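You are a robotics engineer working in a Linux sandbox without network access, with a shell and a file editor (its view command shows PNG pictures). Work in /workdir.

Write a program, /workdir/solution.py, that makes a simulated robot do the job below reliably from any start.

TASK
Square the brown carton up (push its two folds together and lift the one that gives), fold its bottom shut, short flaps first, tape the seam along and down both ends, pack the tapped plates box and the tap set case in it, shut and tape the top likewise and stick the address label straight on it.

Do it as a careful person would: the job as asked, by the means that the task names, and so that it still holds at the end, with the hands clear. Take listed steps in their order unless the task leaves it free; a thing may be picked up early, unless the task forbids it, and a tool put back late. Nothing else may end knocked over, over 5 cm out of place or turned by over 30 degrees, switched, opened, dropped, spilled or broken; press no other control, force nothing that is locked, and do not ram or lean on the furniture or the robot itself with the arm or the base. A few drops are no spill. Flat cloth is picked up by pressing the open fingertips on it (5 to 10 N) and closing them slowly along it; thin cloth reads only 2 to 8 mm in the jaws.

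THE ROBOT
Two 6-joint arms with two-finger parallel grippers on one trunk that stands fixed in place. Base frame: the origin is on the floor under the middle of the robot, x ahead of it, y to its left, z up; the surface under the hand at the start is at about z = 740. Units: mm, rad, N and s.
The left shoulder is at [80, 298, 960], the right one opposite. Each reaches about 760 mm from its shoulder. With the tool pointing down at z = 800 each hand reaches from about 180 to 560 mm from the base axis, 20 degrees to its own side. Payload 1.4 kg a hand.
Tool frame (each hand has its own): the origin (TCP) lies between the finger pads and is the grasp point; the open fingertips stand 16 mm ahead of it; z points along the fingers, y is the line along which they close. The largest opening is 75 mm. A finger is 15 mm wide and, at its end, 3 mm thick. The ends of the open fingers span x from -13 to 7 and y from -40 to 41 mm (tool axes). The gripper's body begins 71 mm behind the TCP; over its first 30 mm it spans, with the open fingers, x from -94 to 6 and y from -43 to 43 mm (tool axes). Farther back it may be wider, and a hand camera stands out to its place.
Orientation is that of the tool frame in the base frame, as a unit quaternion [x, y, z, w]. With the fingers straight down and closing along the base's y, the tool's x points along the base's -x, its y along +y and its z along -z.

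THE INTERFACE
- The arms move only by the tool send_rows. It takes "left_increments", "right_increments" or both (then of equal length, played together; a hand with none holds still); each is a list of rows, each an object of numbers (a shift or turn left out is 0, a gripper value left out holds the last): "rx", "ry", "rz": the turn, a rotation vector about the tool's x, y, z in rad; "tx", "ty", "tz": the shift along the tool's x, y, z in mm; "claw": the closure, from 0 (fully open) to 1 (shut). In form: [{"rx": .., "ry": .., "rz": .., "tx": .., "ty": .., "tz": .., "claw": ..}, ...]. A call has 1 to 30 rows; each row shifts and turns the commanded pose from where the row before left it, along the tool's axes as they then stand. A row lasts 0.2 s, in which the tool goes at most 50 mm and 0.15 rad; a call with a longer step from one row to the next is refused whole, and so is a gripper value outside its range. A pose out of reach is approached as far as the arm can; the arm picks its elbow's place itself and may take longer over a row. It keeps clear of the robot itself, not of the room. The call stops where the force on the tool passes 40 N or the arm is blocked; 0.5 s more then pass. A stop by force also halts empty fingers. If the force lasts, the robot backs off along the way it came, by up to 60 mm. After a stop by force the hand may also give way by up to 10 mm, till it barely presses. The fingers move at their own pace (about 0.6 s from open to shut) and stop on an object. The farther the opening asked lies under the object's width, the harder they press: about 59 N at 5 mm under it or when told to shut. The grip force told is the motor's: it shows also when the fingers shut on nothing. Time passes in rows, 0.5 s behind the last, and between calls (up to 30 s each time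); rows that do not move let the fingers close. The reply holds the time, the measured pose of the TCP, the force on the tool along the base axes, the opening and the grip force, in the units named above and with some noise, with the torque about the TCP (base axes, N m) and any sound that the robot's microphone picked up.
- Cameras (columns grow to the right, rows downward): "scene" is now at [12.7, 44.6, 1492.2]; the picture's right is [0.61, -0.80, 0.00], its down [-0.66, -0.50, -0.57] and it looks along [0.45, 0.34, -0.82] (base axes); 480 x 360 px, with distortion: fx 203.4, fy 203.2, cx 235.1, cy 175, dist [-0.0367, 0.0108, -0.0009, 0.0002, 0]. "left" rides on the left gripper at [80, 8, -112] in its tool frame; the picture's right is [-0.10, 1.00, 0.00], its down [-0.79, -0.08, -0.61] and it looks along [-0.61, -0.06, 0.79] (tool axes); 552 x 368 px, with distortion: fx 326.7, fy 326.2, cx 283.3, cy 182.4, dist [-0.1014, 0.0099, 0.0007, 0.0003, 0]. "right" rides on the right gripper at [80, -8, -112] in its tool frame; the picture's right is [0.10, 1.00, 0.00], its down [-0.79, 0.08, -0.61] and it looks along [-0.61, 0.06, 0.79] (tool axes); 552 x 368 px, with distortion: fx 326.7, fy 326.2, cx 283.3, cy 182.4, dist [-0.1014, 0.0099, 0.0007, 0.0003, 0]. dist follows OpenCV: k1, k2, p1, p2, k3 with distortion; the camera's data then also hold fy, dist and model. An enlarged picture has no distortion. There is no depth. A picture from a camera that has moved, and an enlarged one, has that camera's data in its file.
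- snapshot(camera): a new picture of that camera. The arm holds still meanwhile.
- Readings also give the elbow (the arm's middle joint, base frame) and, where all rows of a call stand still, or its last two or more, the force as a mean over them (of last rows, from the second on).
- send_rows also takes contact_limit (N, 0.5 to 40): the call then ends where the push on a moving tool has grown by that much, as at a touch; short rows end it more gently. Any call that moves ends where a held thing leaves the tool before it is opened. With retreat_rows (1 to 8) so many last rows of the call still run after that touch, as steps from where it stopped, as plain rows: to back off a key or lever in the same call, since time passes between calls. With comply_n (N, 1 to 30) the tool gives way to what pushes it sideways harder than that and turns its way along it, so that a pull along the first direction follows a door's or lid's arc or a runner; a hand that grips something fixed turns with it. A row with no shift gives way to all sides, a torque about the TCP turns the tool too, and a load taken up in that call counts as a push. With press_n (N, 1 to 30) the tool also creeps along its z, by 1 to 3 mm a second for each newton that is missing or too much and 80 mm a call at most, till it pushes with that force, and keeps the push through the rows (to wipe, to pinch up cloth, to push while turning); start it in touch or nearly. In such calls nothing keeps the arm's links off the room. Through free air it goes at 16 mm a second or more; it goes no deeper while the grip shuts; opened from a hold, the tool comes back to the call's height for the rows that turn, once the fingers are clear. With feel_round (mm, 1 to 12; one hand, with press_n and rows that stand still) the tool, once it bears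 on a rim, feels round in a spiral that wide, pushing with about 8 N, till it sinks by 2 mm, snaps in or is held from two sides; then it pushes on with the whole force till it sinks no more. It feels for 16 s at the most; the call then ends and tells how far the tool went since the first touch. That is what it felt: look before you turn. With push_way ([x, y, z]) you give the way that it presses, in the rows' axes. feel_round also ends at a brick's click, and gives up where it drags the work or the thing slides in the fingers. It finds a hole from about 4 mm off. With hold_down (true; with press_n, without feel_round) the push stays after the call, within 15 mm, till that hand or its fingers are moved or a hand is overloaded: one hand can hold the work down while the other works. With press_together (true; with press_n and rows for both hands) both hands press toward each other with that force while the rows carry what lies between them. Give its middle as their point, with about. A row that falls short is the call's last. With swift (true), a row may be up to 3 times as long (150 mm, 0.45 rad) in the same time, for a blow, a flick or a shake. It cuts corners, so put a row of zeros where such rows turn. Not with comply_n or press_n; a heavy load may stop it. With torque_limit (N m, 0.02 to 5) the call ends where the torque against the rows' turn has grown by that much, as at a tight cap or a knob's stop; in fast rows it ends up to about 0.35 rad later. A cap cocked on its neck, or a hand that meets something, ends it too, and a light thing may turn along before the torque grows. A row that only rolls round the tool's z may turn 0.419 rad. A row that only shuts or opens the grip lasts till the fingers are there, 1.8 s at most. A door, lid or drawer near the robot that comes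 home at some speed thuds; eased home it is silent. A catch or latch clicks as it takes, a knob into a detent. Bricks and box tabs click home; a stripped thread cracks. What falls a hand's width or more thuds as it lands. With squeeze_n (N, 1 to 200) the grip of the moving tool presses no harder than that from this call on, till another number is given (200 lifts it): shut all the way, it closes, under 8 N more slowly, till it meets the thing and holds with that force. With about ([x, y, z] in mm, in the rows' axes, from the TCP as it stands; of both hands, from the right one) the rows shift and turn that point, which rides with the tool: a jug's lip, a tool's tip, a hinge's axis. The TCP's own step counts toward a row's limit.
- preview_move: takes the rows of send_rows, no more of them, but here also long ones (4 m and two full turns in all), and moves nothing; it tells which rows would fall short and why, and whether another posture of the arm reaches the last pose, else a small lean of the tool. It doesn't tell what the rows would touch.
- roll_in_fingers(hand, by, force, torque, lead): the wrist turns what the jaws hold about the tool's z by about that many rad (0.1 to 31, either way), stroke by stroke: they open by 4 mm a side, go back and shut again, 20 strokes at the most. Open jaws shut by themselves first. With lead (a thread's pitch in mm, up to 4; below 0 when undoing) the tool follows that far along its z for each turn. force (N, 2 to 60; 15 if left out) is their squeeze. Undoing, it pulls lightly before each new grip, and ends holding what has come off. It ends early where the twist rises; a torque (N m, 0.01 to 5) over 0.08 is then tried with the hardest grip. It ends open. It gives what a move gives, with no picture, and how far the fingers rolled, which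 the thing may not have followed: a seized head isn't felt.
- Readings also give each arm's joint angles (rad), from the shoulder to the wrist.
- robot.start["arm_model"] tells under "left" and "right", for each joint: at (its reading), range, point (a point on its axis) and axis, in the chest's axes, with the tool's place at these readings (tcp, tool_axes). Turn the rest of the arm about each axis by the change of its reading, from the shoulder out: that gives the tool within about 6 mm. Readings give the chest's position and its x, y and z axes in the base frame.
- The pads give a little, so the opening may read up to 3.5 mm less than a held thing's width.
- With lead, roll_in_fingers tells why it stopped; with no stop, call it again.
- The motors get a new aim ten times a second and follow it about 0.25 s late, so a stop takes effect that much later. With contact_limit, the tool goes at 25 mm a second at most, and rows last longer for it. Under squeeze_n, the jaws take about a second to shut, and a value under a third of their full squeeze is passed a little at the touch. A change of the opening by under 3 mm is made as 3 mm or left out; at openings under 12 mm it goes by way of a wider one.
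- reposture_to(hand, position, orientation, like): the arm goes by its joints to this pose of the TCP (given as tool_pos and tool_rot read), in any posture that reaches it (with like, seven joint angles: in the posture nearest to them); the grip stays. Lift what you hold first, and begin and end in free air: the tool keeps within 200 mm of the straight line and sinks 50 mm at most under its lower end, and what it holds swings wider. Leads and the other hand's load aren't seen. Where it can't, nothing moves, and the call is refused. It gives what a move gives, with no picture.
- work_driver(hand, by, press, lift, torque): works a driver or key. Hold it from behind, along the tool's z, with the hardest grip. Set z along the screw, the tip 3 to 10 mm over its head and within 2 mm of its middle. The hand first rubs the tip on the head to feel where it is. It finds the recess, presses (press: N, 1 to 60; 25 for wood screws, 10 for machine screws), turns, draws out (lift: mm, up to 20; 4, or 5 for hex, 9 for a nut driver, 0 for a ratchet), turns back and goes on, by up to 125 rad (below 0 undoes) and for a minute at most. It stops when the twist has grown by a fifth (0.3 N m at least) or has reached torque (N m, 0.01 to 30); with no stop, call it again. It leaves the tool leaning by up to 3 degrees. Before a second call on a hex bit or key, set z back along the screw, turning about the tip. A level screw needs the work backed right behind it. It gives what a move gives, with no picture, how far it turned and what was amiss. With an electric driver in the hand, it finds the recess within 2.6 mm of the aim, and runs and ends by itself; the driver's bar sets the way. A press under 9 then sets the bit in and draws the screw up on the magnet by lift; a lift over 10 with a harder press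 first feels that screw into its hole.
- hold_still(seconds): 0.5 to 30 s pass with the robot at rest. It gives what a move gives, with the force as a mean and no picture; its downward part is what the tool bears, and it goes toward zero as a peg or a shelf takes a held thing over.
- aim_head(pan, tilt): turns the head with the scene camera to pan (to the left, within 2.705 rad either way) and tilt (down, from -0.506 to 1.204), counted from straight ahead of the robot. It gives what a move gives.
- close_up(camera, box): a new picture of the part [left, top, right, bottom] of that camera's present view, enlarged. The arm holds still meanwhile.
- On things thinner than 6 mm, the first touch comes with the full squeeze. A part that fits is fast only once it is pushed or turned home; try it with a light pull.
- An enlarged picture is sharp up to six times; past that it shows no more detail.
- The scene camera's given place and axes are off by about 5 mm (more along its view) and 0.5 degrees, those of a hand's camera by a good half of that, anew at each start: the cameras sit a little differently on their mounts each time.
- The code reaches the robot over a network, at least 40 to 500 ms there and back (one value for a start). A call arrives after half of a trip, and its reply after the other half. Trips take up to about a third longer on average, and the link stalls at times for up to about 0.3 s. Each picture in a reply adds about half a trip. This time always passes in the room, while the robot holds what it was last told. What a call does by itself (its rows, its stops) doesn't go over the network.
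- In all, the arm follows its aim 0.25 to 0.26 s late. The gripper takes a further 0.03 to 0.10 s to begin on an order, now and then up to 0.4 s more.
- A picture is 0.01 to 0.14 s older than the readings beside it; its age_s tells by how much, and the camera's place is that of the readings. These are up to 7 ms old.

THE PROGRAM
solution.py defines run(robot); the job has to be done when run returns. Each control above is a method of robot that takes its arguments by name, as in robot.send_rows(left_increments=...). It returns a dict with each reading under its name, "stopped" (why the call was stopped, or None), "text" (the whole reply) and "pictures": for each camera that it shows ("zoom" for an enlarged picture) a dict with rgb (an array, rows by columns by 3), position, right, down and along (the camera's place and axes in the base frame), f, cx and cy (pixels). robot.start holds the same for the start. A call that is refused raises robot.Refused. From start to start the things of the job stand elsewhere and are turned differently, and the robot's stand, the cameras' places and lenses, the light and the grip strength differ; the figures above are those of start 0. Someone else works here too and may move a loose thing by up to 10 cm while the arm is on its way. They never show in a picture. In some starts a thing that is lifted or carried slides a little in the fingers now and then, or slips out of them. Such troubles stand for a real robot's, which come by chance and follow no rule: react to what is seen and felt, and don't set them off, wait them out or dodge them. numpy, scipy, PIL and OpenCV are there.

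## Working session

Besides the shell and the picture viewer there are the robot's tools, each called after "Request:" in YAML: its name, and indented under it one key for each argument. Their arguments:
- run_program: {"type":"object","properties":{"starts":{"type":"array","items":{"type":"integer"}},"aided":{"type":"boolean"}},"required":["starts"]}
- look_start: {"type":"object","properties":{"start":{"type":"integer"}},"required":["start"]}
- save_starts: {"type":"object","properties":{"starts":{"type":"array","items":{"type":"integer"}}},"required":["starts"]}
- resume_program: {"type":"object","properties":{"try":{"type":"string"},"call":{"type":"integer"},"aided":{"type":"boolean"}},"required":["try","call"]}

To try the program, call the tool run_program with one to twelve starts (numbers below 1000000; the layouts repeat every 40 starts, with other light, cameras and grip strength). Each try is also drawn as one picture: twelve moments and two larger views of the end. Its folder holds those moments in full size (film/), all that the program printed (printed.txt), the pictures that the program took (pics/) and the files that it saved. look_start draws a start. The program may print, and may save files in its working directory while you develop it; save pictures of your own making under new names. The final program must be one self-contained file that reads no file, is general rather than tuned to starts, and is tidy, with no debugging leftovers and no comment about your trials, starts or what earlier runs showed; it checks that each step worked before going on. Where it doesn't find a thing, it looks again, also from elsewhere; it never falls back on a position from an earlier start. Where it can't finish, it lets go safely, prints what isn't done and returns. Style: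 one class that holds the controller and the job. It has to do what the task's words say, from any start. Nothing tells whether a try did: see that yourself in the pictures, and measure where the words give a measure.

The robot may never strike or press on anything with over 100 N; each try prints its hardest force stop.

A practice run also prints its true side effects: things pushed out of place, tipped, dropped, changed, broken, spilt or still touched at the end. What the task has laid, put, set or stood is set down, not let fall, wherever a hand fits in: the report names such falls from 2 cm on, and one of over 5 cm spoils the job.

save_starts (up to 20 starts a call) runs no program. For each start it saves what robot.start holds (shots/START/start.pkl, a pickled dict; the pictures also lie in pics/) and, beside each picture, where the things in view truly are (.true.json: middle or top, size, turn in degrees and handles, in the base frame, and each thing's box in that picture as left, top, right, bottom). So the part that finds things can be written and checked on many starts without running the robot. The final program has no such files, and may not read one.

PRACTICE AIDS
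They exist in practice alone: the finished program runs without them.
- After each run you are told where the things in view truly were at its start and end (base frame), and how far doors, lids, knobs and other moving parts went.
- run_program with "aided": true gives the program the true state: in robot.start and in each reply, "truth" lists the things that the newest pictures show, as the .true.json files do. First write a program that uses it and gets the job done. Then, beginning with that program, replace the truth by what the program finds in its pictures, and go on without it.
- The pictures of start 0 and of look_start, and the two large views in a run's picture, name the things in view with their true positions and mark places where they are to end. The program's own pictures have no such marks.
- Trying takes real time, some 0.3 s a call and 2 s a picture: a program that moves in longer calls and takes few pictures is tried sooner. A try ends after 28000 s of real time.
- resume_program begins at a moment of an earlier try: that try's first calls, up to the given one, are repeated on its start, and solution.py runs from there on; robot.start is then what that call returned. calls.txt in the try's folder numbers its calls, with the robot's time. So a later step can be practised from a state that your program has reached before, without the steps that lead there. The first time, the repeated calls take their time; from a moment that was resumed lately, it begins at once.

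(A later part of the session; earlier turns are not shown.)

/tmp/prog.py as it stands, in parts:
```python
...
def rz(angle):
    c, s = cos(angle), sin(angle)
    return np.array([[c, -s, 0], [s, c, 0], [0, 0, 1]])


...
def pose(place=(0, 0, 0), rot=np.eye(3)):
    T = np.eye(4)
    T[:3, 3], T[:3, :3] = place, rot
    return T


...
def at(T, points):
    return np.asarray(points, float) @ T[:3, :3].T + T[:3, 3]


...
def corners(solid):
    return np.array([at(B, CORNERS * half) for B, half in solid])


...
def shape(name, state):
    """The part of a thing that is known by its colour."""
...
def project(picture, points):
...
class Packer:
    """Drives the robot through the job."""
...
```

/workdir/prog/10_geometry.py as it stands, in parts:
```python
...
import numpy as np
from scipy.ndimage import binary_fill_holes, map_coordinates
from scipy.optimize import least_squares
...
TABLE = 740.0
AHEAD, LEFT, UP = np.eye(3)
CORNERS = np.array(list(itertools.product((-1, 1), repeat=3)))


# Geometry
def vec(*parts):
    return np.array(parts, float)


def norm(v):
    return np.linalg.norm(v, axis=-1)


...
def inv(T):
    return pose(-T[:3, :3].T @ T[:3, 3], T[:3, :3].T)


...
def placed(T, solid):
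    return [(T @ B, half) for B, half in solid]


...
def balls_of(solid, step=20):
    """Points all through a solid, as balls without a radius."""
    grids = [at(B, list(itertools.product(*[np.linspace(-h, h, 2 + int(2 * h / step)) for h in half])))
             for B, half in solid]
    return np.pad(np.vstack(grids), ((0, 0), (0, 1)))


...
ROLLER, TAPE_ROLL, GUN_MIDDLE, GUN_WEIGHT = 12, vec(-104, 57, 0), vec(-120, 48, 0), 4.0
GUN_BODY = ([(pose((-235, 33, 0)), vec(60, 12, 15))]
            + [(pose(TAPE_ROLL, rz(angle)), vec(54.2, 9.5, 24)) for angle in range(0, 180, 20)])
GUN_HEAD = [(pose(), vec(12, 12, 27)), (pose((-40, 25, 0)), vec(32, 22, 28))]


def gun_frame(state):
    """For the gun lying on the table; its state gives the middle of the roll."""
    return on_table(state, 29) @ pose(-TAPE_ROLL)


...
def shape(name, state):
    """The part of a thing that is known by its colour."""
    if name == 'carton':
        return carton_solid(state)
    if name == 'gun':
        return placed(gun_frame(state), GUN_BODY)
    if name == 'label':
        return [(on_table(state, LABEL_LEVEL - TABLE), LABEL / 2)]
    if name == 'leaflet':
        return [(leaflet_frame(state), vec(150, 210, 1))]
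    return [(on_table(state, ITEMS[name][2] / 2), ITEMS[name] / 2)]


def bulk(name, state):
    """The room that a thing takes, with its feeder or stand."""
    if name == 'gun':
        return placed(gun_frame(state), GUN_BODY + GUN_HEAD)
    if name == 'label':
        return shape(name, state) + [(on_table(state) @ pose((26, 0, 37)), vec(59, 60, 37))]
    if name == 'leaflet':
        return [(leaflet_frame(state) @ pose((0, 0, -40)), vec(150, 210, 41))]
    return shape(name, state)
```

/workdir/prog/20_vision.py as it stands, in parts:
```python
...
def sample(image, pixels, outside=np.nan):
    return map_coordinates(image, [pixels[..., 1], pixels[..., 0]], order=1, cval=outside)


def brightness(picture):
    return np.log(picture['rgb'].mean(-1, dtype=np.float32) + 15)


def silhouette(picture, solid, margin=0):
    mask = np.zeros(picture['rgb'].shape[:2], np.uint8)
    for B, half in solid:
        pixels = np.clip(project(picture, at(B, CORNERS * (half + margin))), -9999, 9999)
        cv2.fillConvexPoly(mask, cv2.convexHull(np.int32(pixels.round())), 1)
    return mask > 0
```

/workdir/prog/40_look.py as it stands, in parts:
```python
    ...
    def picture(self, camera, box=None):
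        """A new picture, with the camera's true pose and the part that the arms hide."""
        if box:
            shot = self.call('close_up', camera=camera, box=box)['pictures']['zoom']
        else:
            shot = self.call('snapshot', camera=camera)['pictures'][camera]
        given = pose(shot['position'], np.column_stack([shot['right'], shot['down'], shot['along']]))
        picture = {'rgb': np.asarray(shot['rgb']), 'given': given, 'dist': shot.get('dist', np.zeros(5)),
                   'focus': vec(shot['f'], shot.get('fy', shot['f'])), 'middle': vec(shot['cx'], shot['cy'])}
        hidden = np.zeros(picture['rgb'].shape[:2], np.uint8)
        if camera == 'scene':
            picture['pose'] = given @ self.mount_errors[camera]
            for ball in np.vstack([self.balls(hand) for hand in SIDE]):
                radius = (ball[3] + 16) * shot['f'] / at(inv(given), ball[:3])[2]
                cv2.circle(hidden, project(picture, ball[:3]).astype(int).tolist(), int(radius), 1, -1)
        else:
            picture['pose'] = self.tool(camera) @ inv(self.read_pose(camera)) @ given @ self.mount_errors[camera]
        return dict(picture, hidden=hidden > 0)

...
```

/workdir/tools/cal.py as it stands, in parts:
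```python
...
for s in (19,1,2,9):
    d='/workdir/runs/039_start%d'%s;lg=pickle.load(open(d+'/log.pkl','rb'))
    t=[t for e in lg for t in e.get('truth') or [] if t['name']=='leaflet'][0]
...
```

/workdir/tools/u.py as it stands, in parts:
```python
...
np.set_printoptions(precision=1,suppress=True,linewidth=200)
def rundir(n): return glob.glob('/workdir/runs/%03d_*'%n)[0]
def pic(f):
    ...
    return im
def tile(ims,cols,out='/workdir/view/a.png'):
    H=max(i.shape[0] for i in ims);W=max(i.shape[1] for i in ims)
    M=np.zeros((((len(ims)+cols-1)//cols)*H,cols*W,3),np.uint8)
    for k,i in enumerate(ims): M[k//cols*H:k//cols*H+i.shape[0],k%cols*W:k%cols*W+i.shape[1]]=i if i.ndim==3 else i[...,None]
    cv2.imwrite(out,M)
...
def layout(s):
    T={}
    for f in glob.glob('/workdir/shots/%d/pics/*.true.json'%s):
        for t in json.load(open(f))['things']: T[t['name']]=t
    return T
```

Request:
run_program:
  starts: [0,3]
  aided: true

```text
start 0: the program ran to its end; ended at 15 s after 12 calls; force stops 0; side effects: none; picture: runs/040_start0/film.png
truly, at the start (base frame, mm): brown carton middle [467.0, 84.0, 742.0], turned -106.0 degrees; tapped plates box middle [304.0, 335.0, 762.0], turned 59.0 degrees; brown carton inside top [429.0, 95.0, 813.0], turned -106.0 degrees; tap set case middle [484.0, 260.0, 754.0], turned 171.0 degrees; address label middle [638.0, 216.0, 815.0], turned -59.0 degrees; brown carton back bottom flap middle [350.0, -28.0, 751.0], turned to 0.0 degrees (shut 90.0, open 0.0); brown carton back wall middle [429.0, -51.0, 751.0], turned to 178.0 degrees (shut 90.0, open 0.0); brown carton front bottom flap middle [389.0, 106.0, 742.0], turned to 0.0 degrees (shut 90.0, open 0.0); brown carton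 left bottom flap middle [401.0, 134.0, 748.0], turned to 0.0 degrees (shut 90.0, open 0.0); brown carton back top flap middle [507.0, -73.0, 751.0], turned to 0.0 degrees (shut 90.0, open 0.0); brown carton left wall middle [475.0, 113.0, 748.0], turned to 2.0 degrees (shut 90.0, open 0.0); thick washer middle [213.0, 501.0, 774.0], turned 0.0 degrees; brown carton front top flap middle [545.0, 61.0, 742.0], turned to 0.0 degrees (shut 90.0, open 0.0); brown carton left top flap middle [550.0, 92.0, 748.0], turned to 0.0 degrees (shut 90.0, open 0.0); jig parts board middle [183.0, 615.0, 759.0], turned 0.0 degrees; label feeder middle [660.0, 229.0, 777.0], turned -59.0 degrees
truly, at the end (base frame, mm): brown carton middle [467.0, 84.0, 742.0], turned -106.0 degrees; tapped plates box middle [304.0, 335.0, 762.0], turned 59.0 degrees; brown carton inside top [429.0, 95.0, 813.0], turned -106.0 degrees; tap set case middle [484.0, 260.0, 754.0], turned 171.0 degrees; address label middle [638.0, 216.0, 815.0], turned -59.0 degrees; red tape gun middle [500.0, -362.0, 769.0], turned 2.0 degrees
truly, parts that move: brown carton back bottom flap turns from 90 (shut) to 0 (open) degrees: 0 at the start, 0 to 0 on the way, 0 at the end; brown carton back wall turns from 90 (shut) to 0 (open) degrees: 178 at the start, 178 to 178 on the way, 178 at the end; brown carton front bottom flap turns from 90 (shut) to 0 (open) degrees: 0 at the start, 0 to 0 on the way, 0 at the end; brown carton left bottom flap turns from 90 (shut) to 0 (open) degrees: 0 at the start, 0 to 0 on the way, 0 at the end; brown carton back top flap turns from 90 (shut) to 0 (open) degrees: 0 at the start, 0 to 0 on the way, 0 at the end; brown carton left wall turns from 90 (shut) to 0 (open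) degrees: 2 at the start, 2 to 2 on the way, 2 at the end; brown carton front top flap turns from 90 (shut) to 0 (open) degrees: 0 at the start, 0 to 0 on the way, 0 at the end; brown carton left top flap turns from 90 (shut) to 0 (open) degrees: 0 at the start, 0 to 0 on the way, 0 at the end
Traceback (most recent call last):
  File "solution.py", line 616, in run
    experiment(p)
    ~~~~~~~~~~^^^
  File "solution.py", line 630, in experiment
    p.call('aim_head', pan=0, tilt=-0.5);p.picture('scene')
                                         ~~~~~~~~~^^^^^^^^^
  File "solution.py", line 583, in picture
    p = super().picture(camera, box)
  File "solution.py", line 542, in picture
    cv2.circle(hidden, project(picture, ball[:3]).astype(int).tolist(), int(radius), 1, -1)
    ~~~~~~~~~~^^^^^^^^^^^^^^^^^^^^^^^^^^^^^^^^^^^^^^^^^^^^^^^^^^^^^^^^^^^^^^^^^^^^^^^^^^^^^
cv2.error: OpenCV(4.12.0) /io/opencv/modules/imgproc/src/drawing.cpp:1912: error: (-215:Assertion failed) radius >= 0 && thickness <= MAX_THICKNESS && 0 <= shift && shift <= XY_SHIFT in function 'circle'


calls 12 pics 7 cpu 0

start 3: the program ran to its end; ended at 15 s after 12 calls; force stops 0; side effects: none; picture: runs/040_start3/film.png
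truly, at the start (base frame, mm): brown carton middle [389.0, -120.0, 742.0], turned -83.0 degrees; tapped plates box middle [368.0, 230.0, 762.0], turned 86.0 degrees; brown carton inside top [349.0, -125.0, 813.0], turned -83.0 degrees; tap set case middle [467.0, 98.0, 754.0], turned -8.0 degrees; address label middle [495.0, 268.0, 815.0], turned -94.0 degrees; knurled thumb nut middle [213.0, 508.0, 773.0], turned 0.0 degrees; thick washer middle [213.0, 451.0, 774.0], turned 0.0 degrees; brown carton left bottom flap middle [308.0, -100.0, 748.0], turned to 0.0 degrees (shut 90.0, open 0.0); brown carton front bottom flap middle [308.0, -130.0, 742.0], turned to 0.0 degrees (shut 90.0, open 0.0); jig parts board middle [183.0, 565.0, 759.0], turned 0.0 degrees; brown carton left wall middle [385.0, -90.0, 748.0], turned to 2.0 degrees (shut 90.0, open 0.0); brown carton left top flap middle [462.0, -81.0, 748.0], turned to 0.0 degrees (shut 90.0, open 0.0); brown carton back bottom flap middle [325.0, -269.0, 751.0], turned to 0.0 degrees (shut 90.0, open 0.0); brown carton front top flap middle [469.0, -110.0, 742.0], turned to 0.0 degrees (shut 90.0, open 0.0); brown carton back wall middle [406.0, -259.0, 751.0], turned to 178.0 degrees (shut 90.0, open 0.0); brown carton back top flap middle [486.0, -249.0, 751.0], turned to 0.0 degrees (shut 90.0, open 0.0)
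truly, at the end (base frame, mm): brown carton middle [389.0, -120.0, 742.0], turned -83.0 degrees; tapped plates box middle [368.0, 230.0, 762.0], turned 86.0 degrees; brown carton inside top [349.0, -125.0, 813.0], turned -83.0 degrees; tap set case middle [467.0, 98.0, 754.0], turned -8.0 degrees; address label middle [495.0, 268.0, 815.0], turned -94.0 degrees; brown carton back bottom flap middle [325.0, -269.0, 751.0], turned to 0.0 degrees (shut 90.0, open 0.0); red tape gun middle [488.0, -427.0, 769.0], turned 9.0 degrees; brown carton right wall middle [409.0, -289.0, 744.0], turned to 2.0 degrees (shut 90.0, open 0.0); brown carton back wall middle [406.0, -259.0, 751.0], turned to 178.0 degrees (shut 90.0, open 0.0); label feeder middle [521.0, 266.0, 777.0], turned -94.0 degrees; brown carton back top flap middle [486.0, -249.0, 751.0], turned to 0.0 degrees (shut 90.0, open 0.0)
truly, parts that move: brown carton left bottom flap turns from 90 (shut) to 0 (open) degrees: 0 at the start, 0 to 0 on the way, 0 at the end; brown carton front bottom flap turns from 90 (shut) to 0 (open) degrees: 0 at the start, 0 to 0 on the way, 0 at the end; brown carton left wall turns from 90 (shut) to 0 (open) degrees: 2 at the start, 2 to 2 on the way, 2 at the end; brown carton left top flap turns from 90 (shut) to 0 (open) degrees: 0 at the start, 0 to 0 on the way, 0 at the end; brown carton back bottom flap turns from 90 (shut) to 0 (open) degrees: 0 at the start, 0 to 0 on the way, 0 at the end; brown carton front top flap turns from 90 (shut) to 0 (open) degrees: 0 at the start, 0 to 0 on the way, 0 at the end; brown carton back wall turns from 90 (shut) to 0 (open) degrees: 178 at the start, 178 to 178 on the way, 178 at the end; brown carton back top flap turns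 from 90 (shut) to 0 (open) degrees: 0 at the start, 0 to 0 on the way, 0 at the end
Traceback (most recent call last):
  File "solution.py", line 616, in run
    experiment(p)
    ~~~~~~~~~~^^^
  File "solution.py", line 630, in experiment
    p.call('aim_head', pan=0, tilt=-0.5);p.picture('scene')
                                         ~~~~~~~~~^^^^^^^^^
  File "solution.py", line 583, in picture
    p = super().picture(camera, box)
  File "solution.py", line 542, in picture
    cv2.circle(hidden, project(picture, ball[:3]).astype(int).tolist(), int(radius), 1, -1)
    ~~~~~~~~~~^^^^^^^^^^^^^^^^^^^^^^^^^^^^^^^^^^^^^^^^^^^^^^^^^^^^^^^^^^^^^^^^^^^^^^^^^^^^^
cv2.error: OpenCV(4.12.0) /io/opencv/modules/imgproc/src/drawing.cpp:1912: error: (-215:Assertion failed) radius >= 0 && thickness <= MAX_THICKNESS && 0 <= shift && shift <= XY_SHIFT in function 'circle'


calls 12 pics 7 cpu 0
```

```bash
cd /workdir && cat > tools/v.py <<'EOF'
import sys,json,pickle,glob,os,zlib,time
exec(compile(''.join(open(f).read() for f in sorted(glob.glob('/workdir/prog/*.py'))),'/tmp/prog.py','exec'))
open('/tmp/prog.py','w').write(''.join(open(f).read() for f in sorted(glob.glob('/workdir/prog/*.py'))))
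np.set_printoptions(precision=1,suppress=True,linewidth=200)
def rundirs(n): return sorted(glob.glob('/workdir/runs/%03d_*'%n),key=lambda d:int(d.split('start')[1]))
def load(n,s=None):
    d=n if isinstance(n,str) else rundirs(n)[0] if s is None else '/workdir/runs/%03d_start%d'%(n,s)
    return pickle.loads(zlib.decompress(open(d+'/log.pkl','rb').read()))
def tile(ims,cols,out='/workdir/view/a.png',scale=1):
    ims=[i['rgb'] if isinstance(i,dict) else i for i in ims]
    ims=[np.uint8(i*255) if i.dtype==bool else np.uint8(np.clip(i,0,255)) for i in ims]
    H=max(i.shape[0] for i in ims);W=max(i.shape[1] for i in ims)
    M=np.zeros((((len(ims)+cols-1)//cols)*H,cols*W,3),np.uint8)
    for k,i in enumerate(ims): M[k//cols*H:k//cols*H+i.shape[0],k%cols*W:k%cols*W+i.shape[1]]=i if i.ndim==3 else i[...,None]
    cv2.imwrite(out,cv2.resize(M[:,:,::-1],None,fx=scale,fy=scale,interpolation=cv2.INTER_AREA if scale<1 else cv2.INTER_CUBIC))
def draw(p,solid,im=None,col=(0,255,255),hid=True):
    im=p['rgb'].copy() if im is None else im
    if hid: cv2.drawContours(im,cv2.findContours(np.uint8(p['hidden']),cv2.RETR_LIST,cv2.CHAIN_APPROX_NONE)[0],-1,(255,0,255),1)
    for c in (corners(solid) if solid else []): cv2.polylines(im,[cv2.convexHull(np.int32(np.clip(project(p,c),-9999,9999)*16))],True,col,1,cv2.LINE_AA,4)
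    return im
def packer(D,key='end'):
    n,state,readings=D['saved'][key];p=Packer(type('S',(),{'start':readings}));p.__dict__.update(pickle.loads(state));return p
def layout(s):
    T={}
    for f in glob.glob('/workdir/shots/%d/pics/*.true.json'%s):
        for t in json.load(open(f))['things']: T[t['name'].replace('brown carton ','')]=t
    return T
EOF
python3 - <<'EOF'
exec(open('/workdir/tools/v.py').read())
P=load(40,0)['pics'];Q=load(40,3)['pics']
tile([draw(p,[]) for p in P[:4]+Q[1:3]],3)
for k in ('leaflet','red tape gun','address label','label feeder'):print(P[1]['truth'].get(k))
print([k for k in layout(0)])
EOF
```

```text
None
{'name': 'red tape gun', 'centre': [500.0, -362.0, 769.0], 'size': [307.0, 125.0, 58.0], 'yaw': 2.0, 'tilt': 0, 'foot_top_z': [740.0, 798.0], 'handles': [[407.0, -383.0, 769.0]], 'n': 5}
{'name': 'address label', 'centre': [638.0, 216.0, 815.0], 'size': [76.0, 114.0, 0.0], 'yaw': -59.0, 'tilt': 0, 'foot_top_z': [814.0, 816.0], 'n': 5}
{'name': 'label feeder', 'centre': [660.0, 229.0, 777.0], 'size': [120.0, 118.0, 75.0], 'yaw': -59.0, 'tilt': 0, 'foot_top_z': [740.0, 815.0], 'n': 1}
['brown carton', 'tapped plates box', 'inside', 'tap set case', 'address label', 'back bottom flap', 'back wall', 'front bottom flap', 'left bottom flap', 'back top flap', 'left wall', 'thick washer', 'front top flap', 'left top flap', 'jig parts board', 'label feeder']
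```

View /workdir/view/a.png

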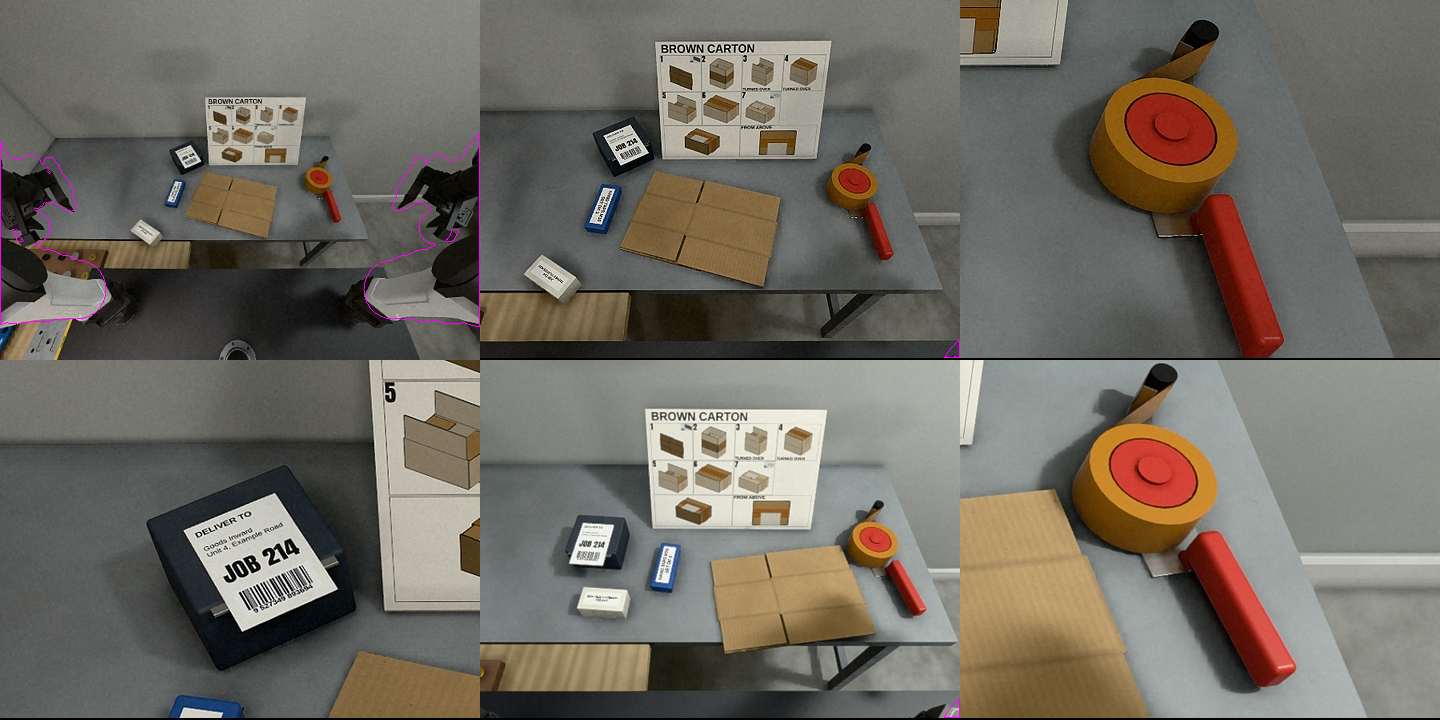

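```bash
cd /workdir && cat >> tools/v.py <<'EOF'
def rect(p,F,hx,hy,s=3,grid=10):
    U,V=np.meshgrid(np.arange(-hx,hx,1/s),np.arange(hy,-hy,-1/s));uv=project(p,at(F,np.stack([U,V,0*U],-1))).astype(np.float32)
    im=cv2.remap(p['rgb'],uv[...,0],uv[...,1],cv2.INTER_CUBIC)
    if grid:
        g=im.copy();g[(hy%grid)*s::grid*s]=g[:,(hx%grid)*s::grid*s]=(0,255,255);g[hy*s]=g[:,hx*s]=(255,0,0);im=cv2.addWeighted(im,.7,g,.3,0)
    return im
EOF
python3 - <<'EOF'
exec(open('/workdir/tools/v.py').read())
ims=[]
for s in (0,3):
    P=load(40,s)['pics']
    for p,k,z in zip(P[2:],('red tape gun','address label','tap set case','tapped plates box'),(794,815,768,785)):
        t=p['truth'][k];F=pose((*t['centre'][:2],z),rz(t['yaw']));print(t)
        if 'gun' in k:F=pose((*t['handles'][0][:2],z),rz(t['yaw']))@pose((131,24,0))
        ims.append(rect(p,F,70,70))
tile(ims,4)
EOF
```

```text
{'name': 'red tape gun', 'centre': [500.0, -362.0, 769.0], 'size': [307.0, 125.0, 58.0], 'yaw': 2.0, 'tilt': 0, 'foot_top_z': [740.0, 798.0], 'handles': [[407.0, -383.0, 769.0]], 'n': 6}
{'name': 'address label', 'centre': [638.0, 216.0, 815.0], 'size': [76.0, 114.0, 0.0], 'yaw': -59.0, 'tilt': 0, 'foot_top_z': [814.0, 816.0], 'n': 7}
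{'name': 'tap set case', 'centre': [484.0, 260.0, 754.0], 'size': [125.0, 50.0, 28.0], 'yaw': 171.0, 'tilt': 0, 'foot_top_z': [740.0, 768.0], 'n': 8}
{'name': 'tapped plates box', 'centre': [304.0, 335.0, 762.0], 'size': [100.0, 52.0, 45.0], 'yaw': 59.0, 'tilt': 0, 'foot_top_z': [740.0, 785.0], 'n': 9}
{'name': 'red tape gun', 'centre': [488.0, -427.0, 769.0], 'size': [307.0, 125.0, 58.0], 'yaw': 9.0, 'tilt': 0, 'foot_top_z': [740.0, 798.0], 'handles': [[399.0, -460.0, 769.0]], 'n': 6}
{'name': 'address label', 'centre': [495.0, 268.0, 815.0], 'size': [76.0, 114.0, 0.0], 'yaw': -94.0, 'tilt': 0, 'foot_top_z': [814.0, 816.0], 'n': 7}
{'name': 'tap set case', 'centre': [467.0, 98.0, 754.0], 'size': [125.0, 50.0, 28.0], 'yaw': -8.0, 'tilt': 0, 'foot_top_z': [740.0, 768.0], 'n': 8}
{'name': 'tapped plates box', 'centre': [368.0, 230.0, 762.0], 'size': [100.0, 52.0, 45.0], 'yaw': 86.0, 'tilt': 0, 'foot_top_z': [740.0, 785.0], 'n': 9}
```

View /workdir/view/a.png

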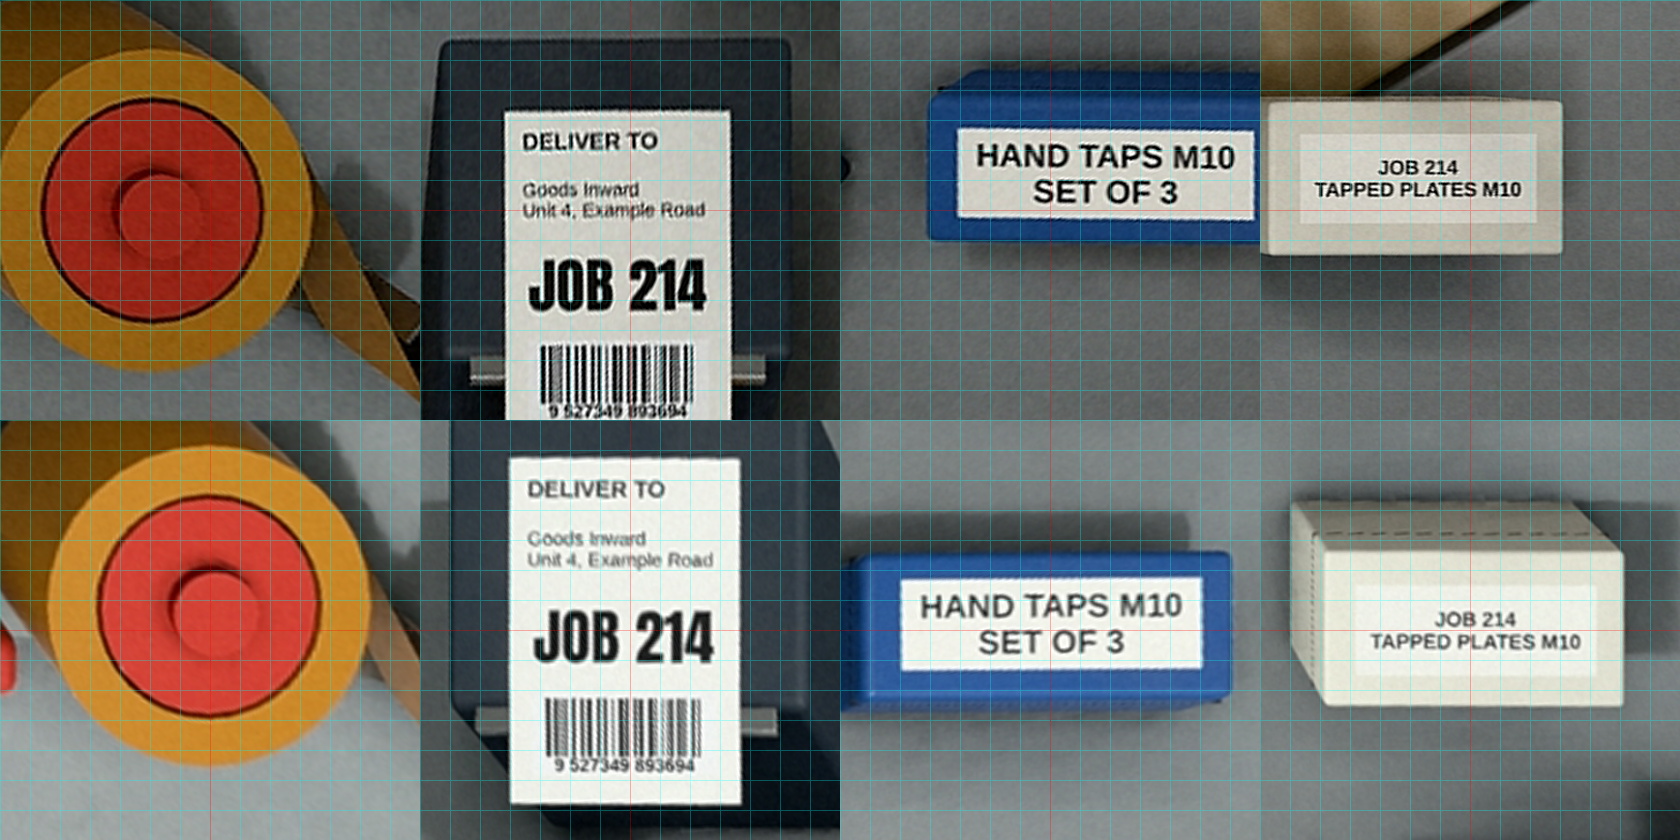

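```bash
cd /workdir && cat >> prog/20_vision.py <<'EOF'


def colour_mask(picture, name, grey):
    red, green, blue = np.log(cv2.blur(picture['rgb'], (3, 3)) * grey.mean() / grey + 8).transpose(2, 0, 1)
    mask = {'carton': (red - blue > 0.5) & (red - green < 0.8), 'gun': red - green > 0.8,
            'tap set case': blue - red > 0.6}[name]
    return binary_fill_holes(binary_opening(mask & ~picture['hidden']))


def spread(points, states):
    """Points of a thing at the origin, carried to each of many states."""
    x, y, yaw = states.T.reshape(3, -1, *[1] * (points.ndim - 1))
    flat = (points[..., 0] + 1j * points[..., 1]) * np.exp(1j * np.radians(yaw)) + x + 1j * y
    return np.stack(np.broadcast_arrays(flat.real, flat.imag, points[..., 2]), -1)


def search(score, middle, span, step, radius):
    """The x, y and yaw within a span round the middle that score best, from coarse to fine; and that score."""
    scale = vec(1, 1, np.degrees(1 / radius))
    ranges = [np.linspace(m - s, m + s, 1 + int(np.ceil(2 * s / d))) for m, s, d in zip(middle, span, step * scale)]
    states = np.stack(np.meshgrid(*ranges), -1).reshape(-1, 3)
    while True:
        scores = np.concatenate([score(states[first:first + 4000], step) for first in range(0, len(states), 4000)])
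        states = states[np.argsort(-scores)[:30]]
        if step < 0.6:
            return states[0], scores.max()
        step /= 2
        states = (states[:, None] + np.array(list(np.ndindex(3, 3, 3))) * step * scale - step * scale).reshape(-1, 3)
        states = np.unique(states.round(3), axis=0)


def find_bright(picture, box, middle, span):
    """Where the outline of a box, given at the origin, is brighter inside than outside; and how well, up to 1."""
    B, half = box
    image = np.where(picture['hidden'], np.nan, cv2.GaussianBlur(brightness(picture), (0, 0), 0.8))
    normals = np.array([AHEAD, LEFT, -AHEAD, -LEFT])[:, None]
    pixel = norm(vec(*middle[:2], TABLE) - picture['pose'][:3, 3]) / picture['focus'][0]

    def score(states, step):
        rim = normals + np.roll(normals, 1, 0) * np.linspace(-0.85, 0.85, 4 if step > 8 else 12)[:, None]
        contrast = 0
        for level in (UP, -UP)[:1 + int(half[2] > 5)]:
            inner, outer = (spread(at(B, (rim + level) * half + normals * side * max(0.8 * step, pixel)), states)
                            for side in (-1, 1))
            seen = level[2] > 0 or ((outer - inner) * (picture['pose'][:3, 3] - inner)).sum(-1) > 0
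            contrast += seen * (sample(image, project(picture, inner)) - sample(image, project(picture, outer)))
        sides = np.nan_to_num(contrast / (abs(contrast) + 0.08), nan=0.2).mean(-1)
        return 0.7 * sides.mean(-1) + 0.3 * sides.min(-1)

    return search(score, middle, span, 11, norm(half))


def find_coloured(picture, mask, solid, middle, span):
    """About where a solid, given at the origin, lies within a mask."""
    points = balls_of(solid, 25)[:, :3]
    points = points[np.linspace(0, len(points) - 1, 60).astype(int)]
    image = cv2.GaussianBlur(np.where(picture['hidden'], 0.6, mask), (0, 0), 2)

    def score(states, step):
        return sample(image, project(picture, spread(points, states)), 0.3).mean(-1)

    return search(score, middle, span, 20, norm(points[:, :2]).max())[0]


def fit_outline(picture, mask, solid_of, state, freedom):
    """The state near a given one whose solid has the mask's outline; and how well they overlap, up to 1."""
    pixel = norm(vec(*state[:2], TABLE) - picture['pose'][:3, 3]) / picture['focus'][0]
    unseen = np.pad(binary_dilation(picture['hidden'], iterations=2)[2:-2, 2:-2], 2, constant_values=True)
    outside = distance_transform_edt(~(mask | unseen))
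    rim = np.argwhere(mask & ~binary_erosion(mask) & ~unseen & silhouette(picture, solid_of(state), 35))[:, ::-1]
    rim = rim[::1 + len(rim) // 300]
    free = np.flatnonzero(freedom)
    shares = np.linspace(0, 1, 4)[:, None, None, None]

    def changed(change):
        return state + np.bincount(free, change * freedom[free], len(state))

    def misfit(change):
        pixels = project(picture, corners(solid_of(changed(change))))
        depths = []
        for box in pixels:
            hull = box[cv2.convexHull(np.float32(box), returnPoints=False)[:, 0]]
            normals = (np.roll(hull, -1, 0) - hull)[:, ::-1] * (1, -1)
            depths.append(((rim @ normals.T - (hull * normals).sum(1)) / (norm(normals) + 1e-9)).max(1))
        edges = pixels[:, EDGES[:, 0]] * shares + pixels[:, EDGES[:, 1]] * (1 - shares)
        beyond = np.maximum(sample(outside, edges, 0).ravel() - 0.5, 0)
        return np.r_[(np.min(depths, 0) + 0.5) * pixel, 0.5 * beyond * pixel, 3 * change]

    change = np.zeros(len(free))
    for loss in ('soft_l1', 'cauchy'):
        change = least_squares(misfit, change, loss=loss, f_scale=2, xtol=1e-3, ftol=1e-4, max_nfev=25).x
    solid = solid_of(changed(change))
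    model, near = silhouette(picture, solid) & ~unseen, mask & silhouette(picture, solid, 35) & ~unseen
    return changed(change), (model & near).sum() / max((model | near).sum(), 50)
EOF
python3 - <<'EOF'
p='/workdir/prog/10_geometry.py';s=open(p).read()
s=s.replace("from scipy.ndimage import binary_fill_holes, map_coordinates","from scipy.ndimage import (binary_dilation, binary_erosion, binary_fill_holes, binary_opening,\n                           distance_transform_edt, map_coordinates)")
s=s.replace("repeat=3)))\n","repeat=3)))\nEDGES = np.argwhere(np.triu(CORNERS @ CORNERS.T == 1))\n",1)
s=s.replace('''GUN_BODY = ([(pose((-235, 33, 0)), vec(60, 12, 15))]
            + [(pose(TAPE_ROLL, rz(angle)), vec(54.2, 9.5, 24)) for angle in range(0, 180, 20)])
GUN_HEAD = [(pose(), vec(12, 12, 27)), (pose((-40, 25, 0)), vec(32, 22, 28))]
''','''GUN_HANDLE = [(pose((-235, 33, 0)), vec(60, 11, 14))]
GUN_HUB = [(pose(TAPE_ROLL + UP * 25, rz(angle)), vec(35, 9.4, 0.5)) for angle in range(0, 180, 30)]
GUN_HEAD = ([(pose(), vec(12, 12, 27)), (pose((-40, 25, 0)), vec(32, 22, 28))]
            + [(pose(TAPE_ROLL, rz(angle)), vec(54, 22, 27)) for angle in range(0, 180, 45)])
''')
s=s.replace("placed(gun_frame(state), GUN_BODY)","placed(gun_frame(state), GUN_HANDLE + GUN_HUB)").replace("GUN_BODY + GUN_HEAD","GUN_HANDLE + GUN_HEAD")
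s=s.replace("vec(150, 210, 1))]","vec(148.5, 210, 1))]")
open(p,'w').write(s)
p='/workdir/prog/40_look.py';s=open(p).read()
s=s.replace("at(inv(given), ball[:3])[2]","max(at(inv(given), ball[:3])[2], 200)")
s+='''
    def spot(self, name, picture, middle, span, freedom=()):
        """A thing's state from a picture, within a span round the middle, and whether it is clearly there."""
        others = sum((bulk(other, state) for other, state in self.things.items()
                      if other != name and other in MISTAKEN_FOR[name]), [])
        picture = dict(picture, hidden=picture['hidden'] | silhouette(picture, others))
        origin = np.r_[0, 0, 0, middle[3:]]
        if name in ('leaflet', 'label', 'tapped plates box'):
            return find_bright(picture, shape(name, origin)[0], middle, span)
        mask = colour_mask(picture, name, self.table_colour)
        state = np.r_[find_coloured(picture, mask, shape(name, origin), middle[:3], span), middle[3:]]
        return fit_outline(picture, mask, lambda state: shape(name, state), state, np.r_[30, 30, 15, freedom])
'''
open(p,'w').write(s)
open('/workdir/prog/20_vision.py','a').write('''

MISTAKEN_FOR = {'leaflet': (), 'label': ('leaflet',), 'gun': (), 'carton': ('gun',), 'tap set case': ('label',),
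                'tapped plates box': ('leaflet', 'label', 'tap set case')}
''')
EOF
cat > /tmp/t.py <<'EOF'
exec(open('/workdir/tools/v.py').read())
ims=[]
for s in (0,3):
    D=load(40,s);P=D['pics'];p=packer(D);o=P[1]
    p.table_colour=np.median(o['rgb'][silhouette(o,[(pose((520,0,740)),vec(200,460,1))])],axis=0);print(p.table_colour)
    im=o['rgb'].copy()
    for name,mid,span,k in (('leaflet',(600,-50,0),(120,250,12),None),('label',(560,150,0),(200,300,60),3),('gun',(520,-300,0),(200,200,60),2),('carton',(420,-70,0,90,88,0,0,0,0,0,0,0,0),(160,200,50),6),('tap set case',(450,100,0),(230,400,90),4),('tapped plates box',(450,100,0),(230,400,90),5)):
        t=time.time();st,q=p.spot(name,o,vec(*mid),span);t1=time.time();print(name,st[:3],'%.2f %.1fs'%(q,t1-t),end=' ');draw(o,shape(name,st),im)
        if k:
            st,q=p.spot(name,P[k],st,(15,15,10));print(st[:3],'%.2f %.1fs'%(q,time.time()-t1),end='')
            if k in(2,6,4) and s==3 or k==5 and s==3:ims.append(draw(P[k],shape(name,st)))
        print();p.things[name]=st
    ims.append(im)
tile(ims,3)
EOF
python3 /tmp/t.py
```

```text
[98. 96. 85.]
leaflet [625.9 -85.    0.3] 0.86 0.1s 
label [617.1 208.   31.2] 0.94 0.2s [615.5 207.5  31.1] 0.93 0.0s
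gun [ 519.5 -354.6    2.6] 0.84 0.1s [ 518.5 -354.     3. ] 0.88 0.1s
carton [441.5  26.6  11.8] 0.67 0.2s [411.6  81.5  41.5] 0.42 0.1s
tap set case [466.5 251.5  -8.9] 0.87 0.1s [464.9 249.   -9.5] 0.90 0.0s
tapped plates box [286.7 325.7  59.1] 0.87 0.6s [285.5 325.2  59.7] 0.55 0.1s
[138. 136. 119.]
leaflet [593.9 -62.8  -0.6] 0.80 0.1s 
label [497.3 270.6  -4. ] 0.91 0.2s [495.  269.8  -4.1] 0.89 0.0s
gun [ 524.8 -407.3    8.8] 0.79 0.1s [ 523.8 -407.5   10.4] 0.87 0.1s
carton [ 418.9 -321.5    7.7] 0.19 0.1s [ 417.4 -326.3    7. ] 0.21 0.1s
tap set case [538.8 277.2 -48.4] 0.00 0.1s [538.1 251.8 -21.1] 0.00 0.1s
tapped plates box [369.3 232.5  85.8] 0.86 0.6s [368.  231.7  85.8] 0.82 0.1s
```

View /workdir/view/a.png

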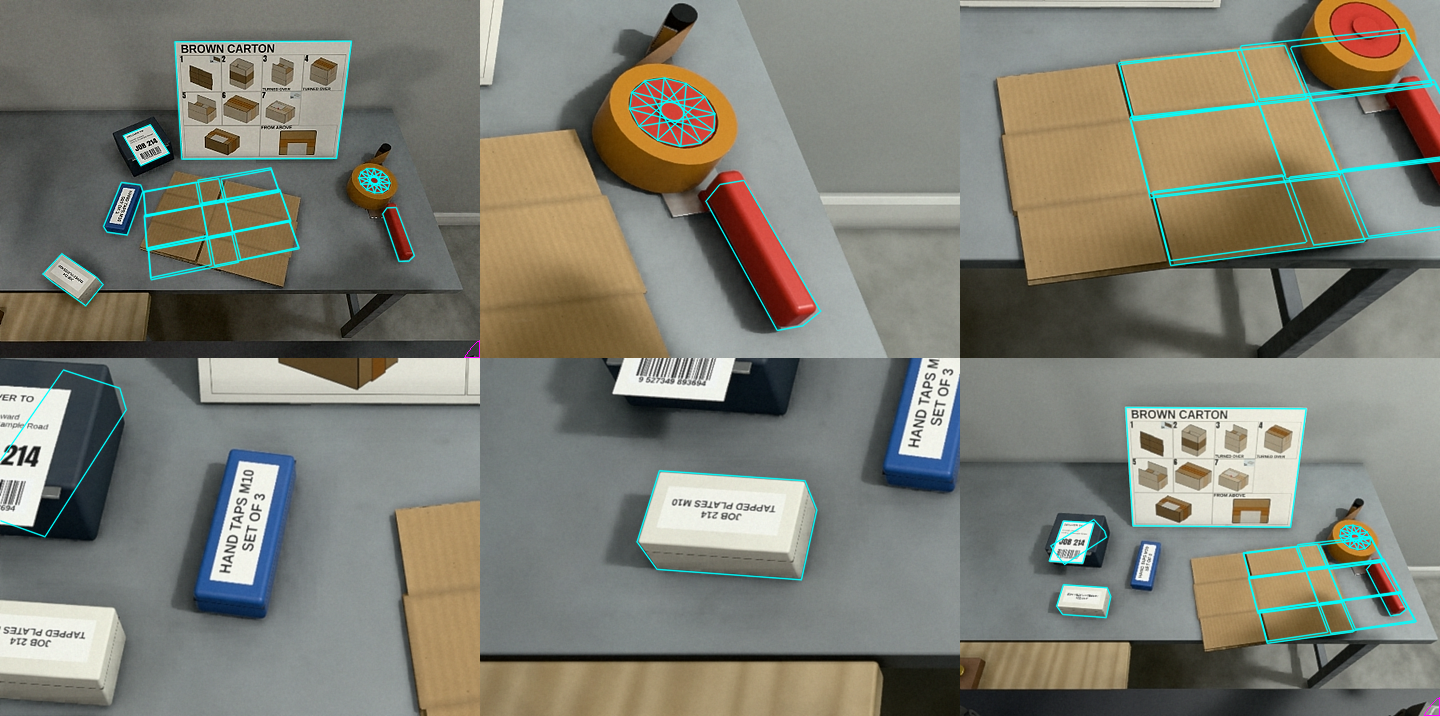

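```bash
cd /workdir && python3 - <<'EOF'
exec(open('/workdir/tools/v.py').read())
ims=[]
for s in (0,3):
    D=load(40,s);P=D['pics'];o=P[1]
    px=o['rgb'][silhouette(o,[(pose((520,50,740)),vec(220,520,1))])]+8.0
    w=np.log(px[:,0]/px[:,2]);print(np.percentile(w,[5,15,25,35,50,70,90])*100)
    g=px[np.argsort(w)][len(w)//10:len(w)//2].mean(0)-8;print(g)
    r,gg,b=np.log(cv2.blur(o['rgb'],(3,3))*(g.mean()/g)+8).transpose(2,0,1)
    ims+=[128+(r-b)*128,colour_mask(o,'carton',g),colour_mask(o,'tap set case',g)|colour_mask(o,'gun',g)]
tile(ims,3)
EOF
```

```text
[-5.2 -3.1 -2.1 -1.1  0.  10.2 68.6]
[90.4 93.6 92.1]
[-7.4 -5.5 -4.7 -4.2 -3.1  7.2 57.7]
[121.  127.5 126.9]
```

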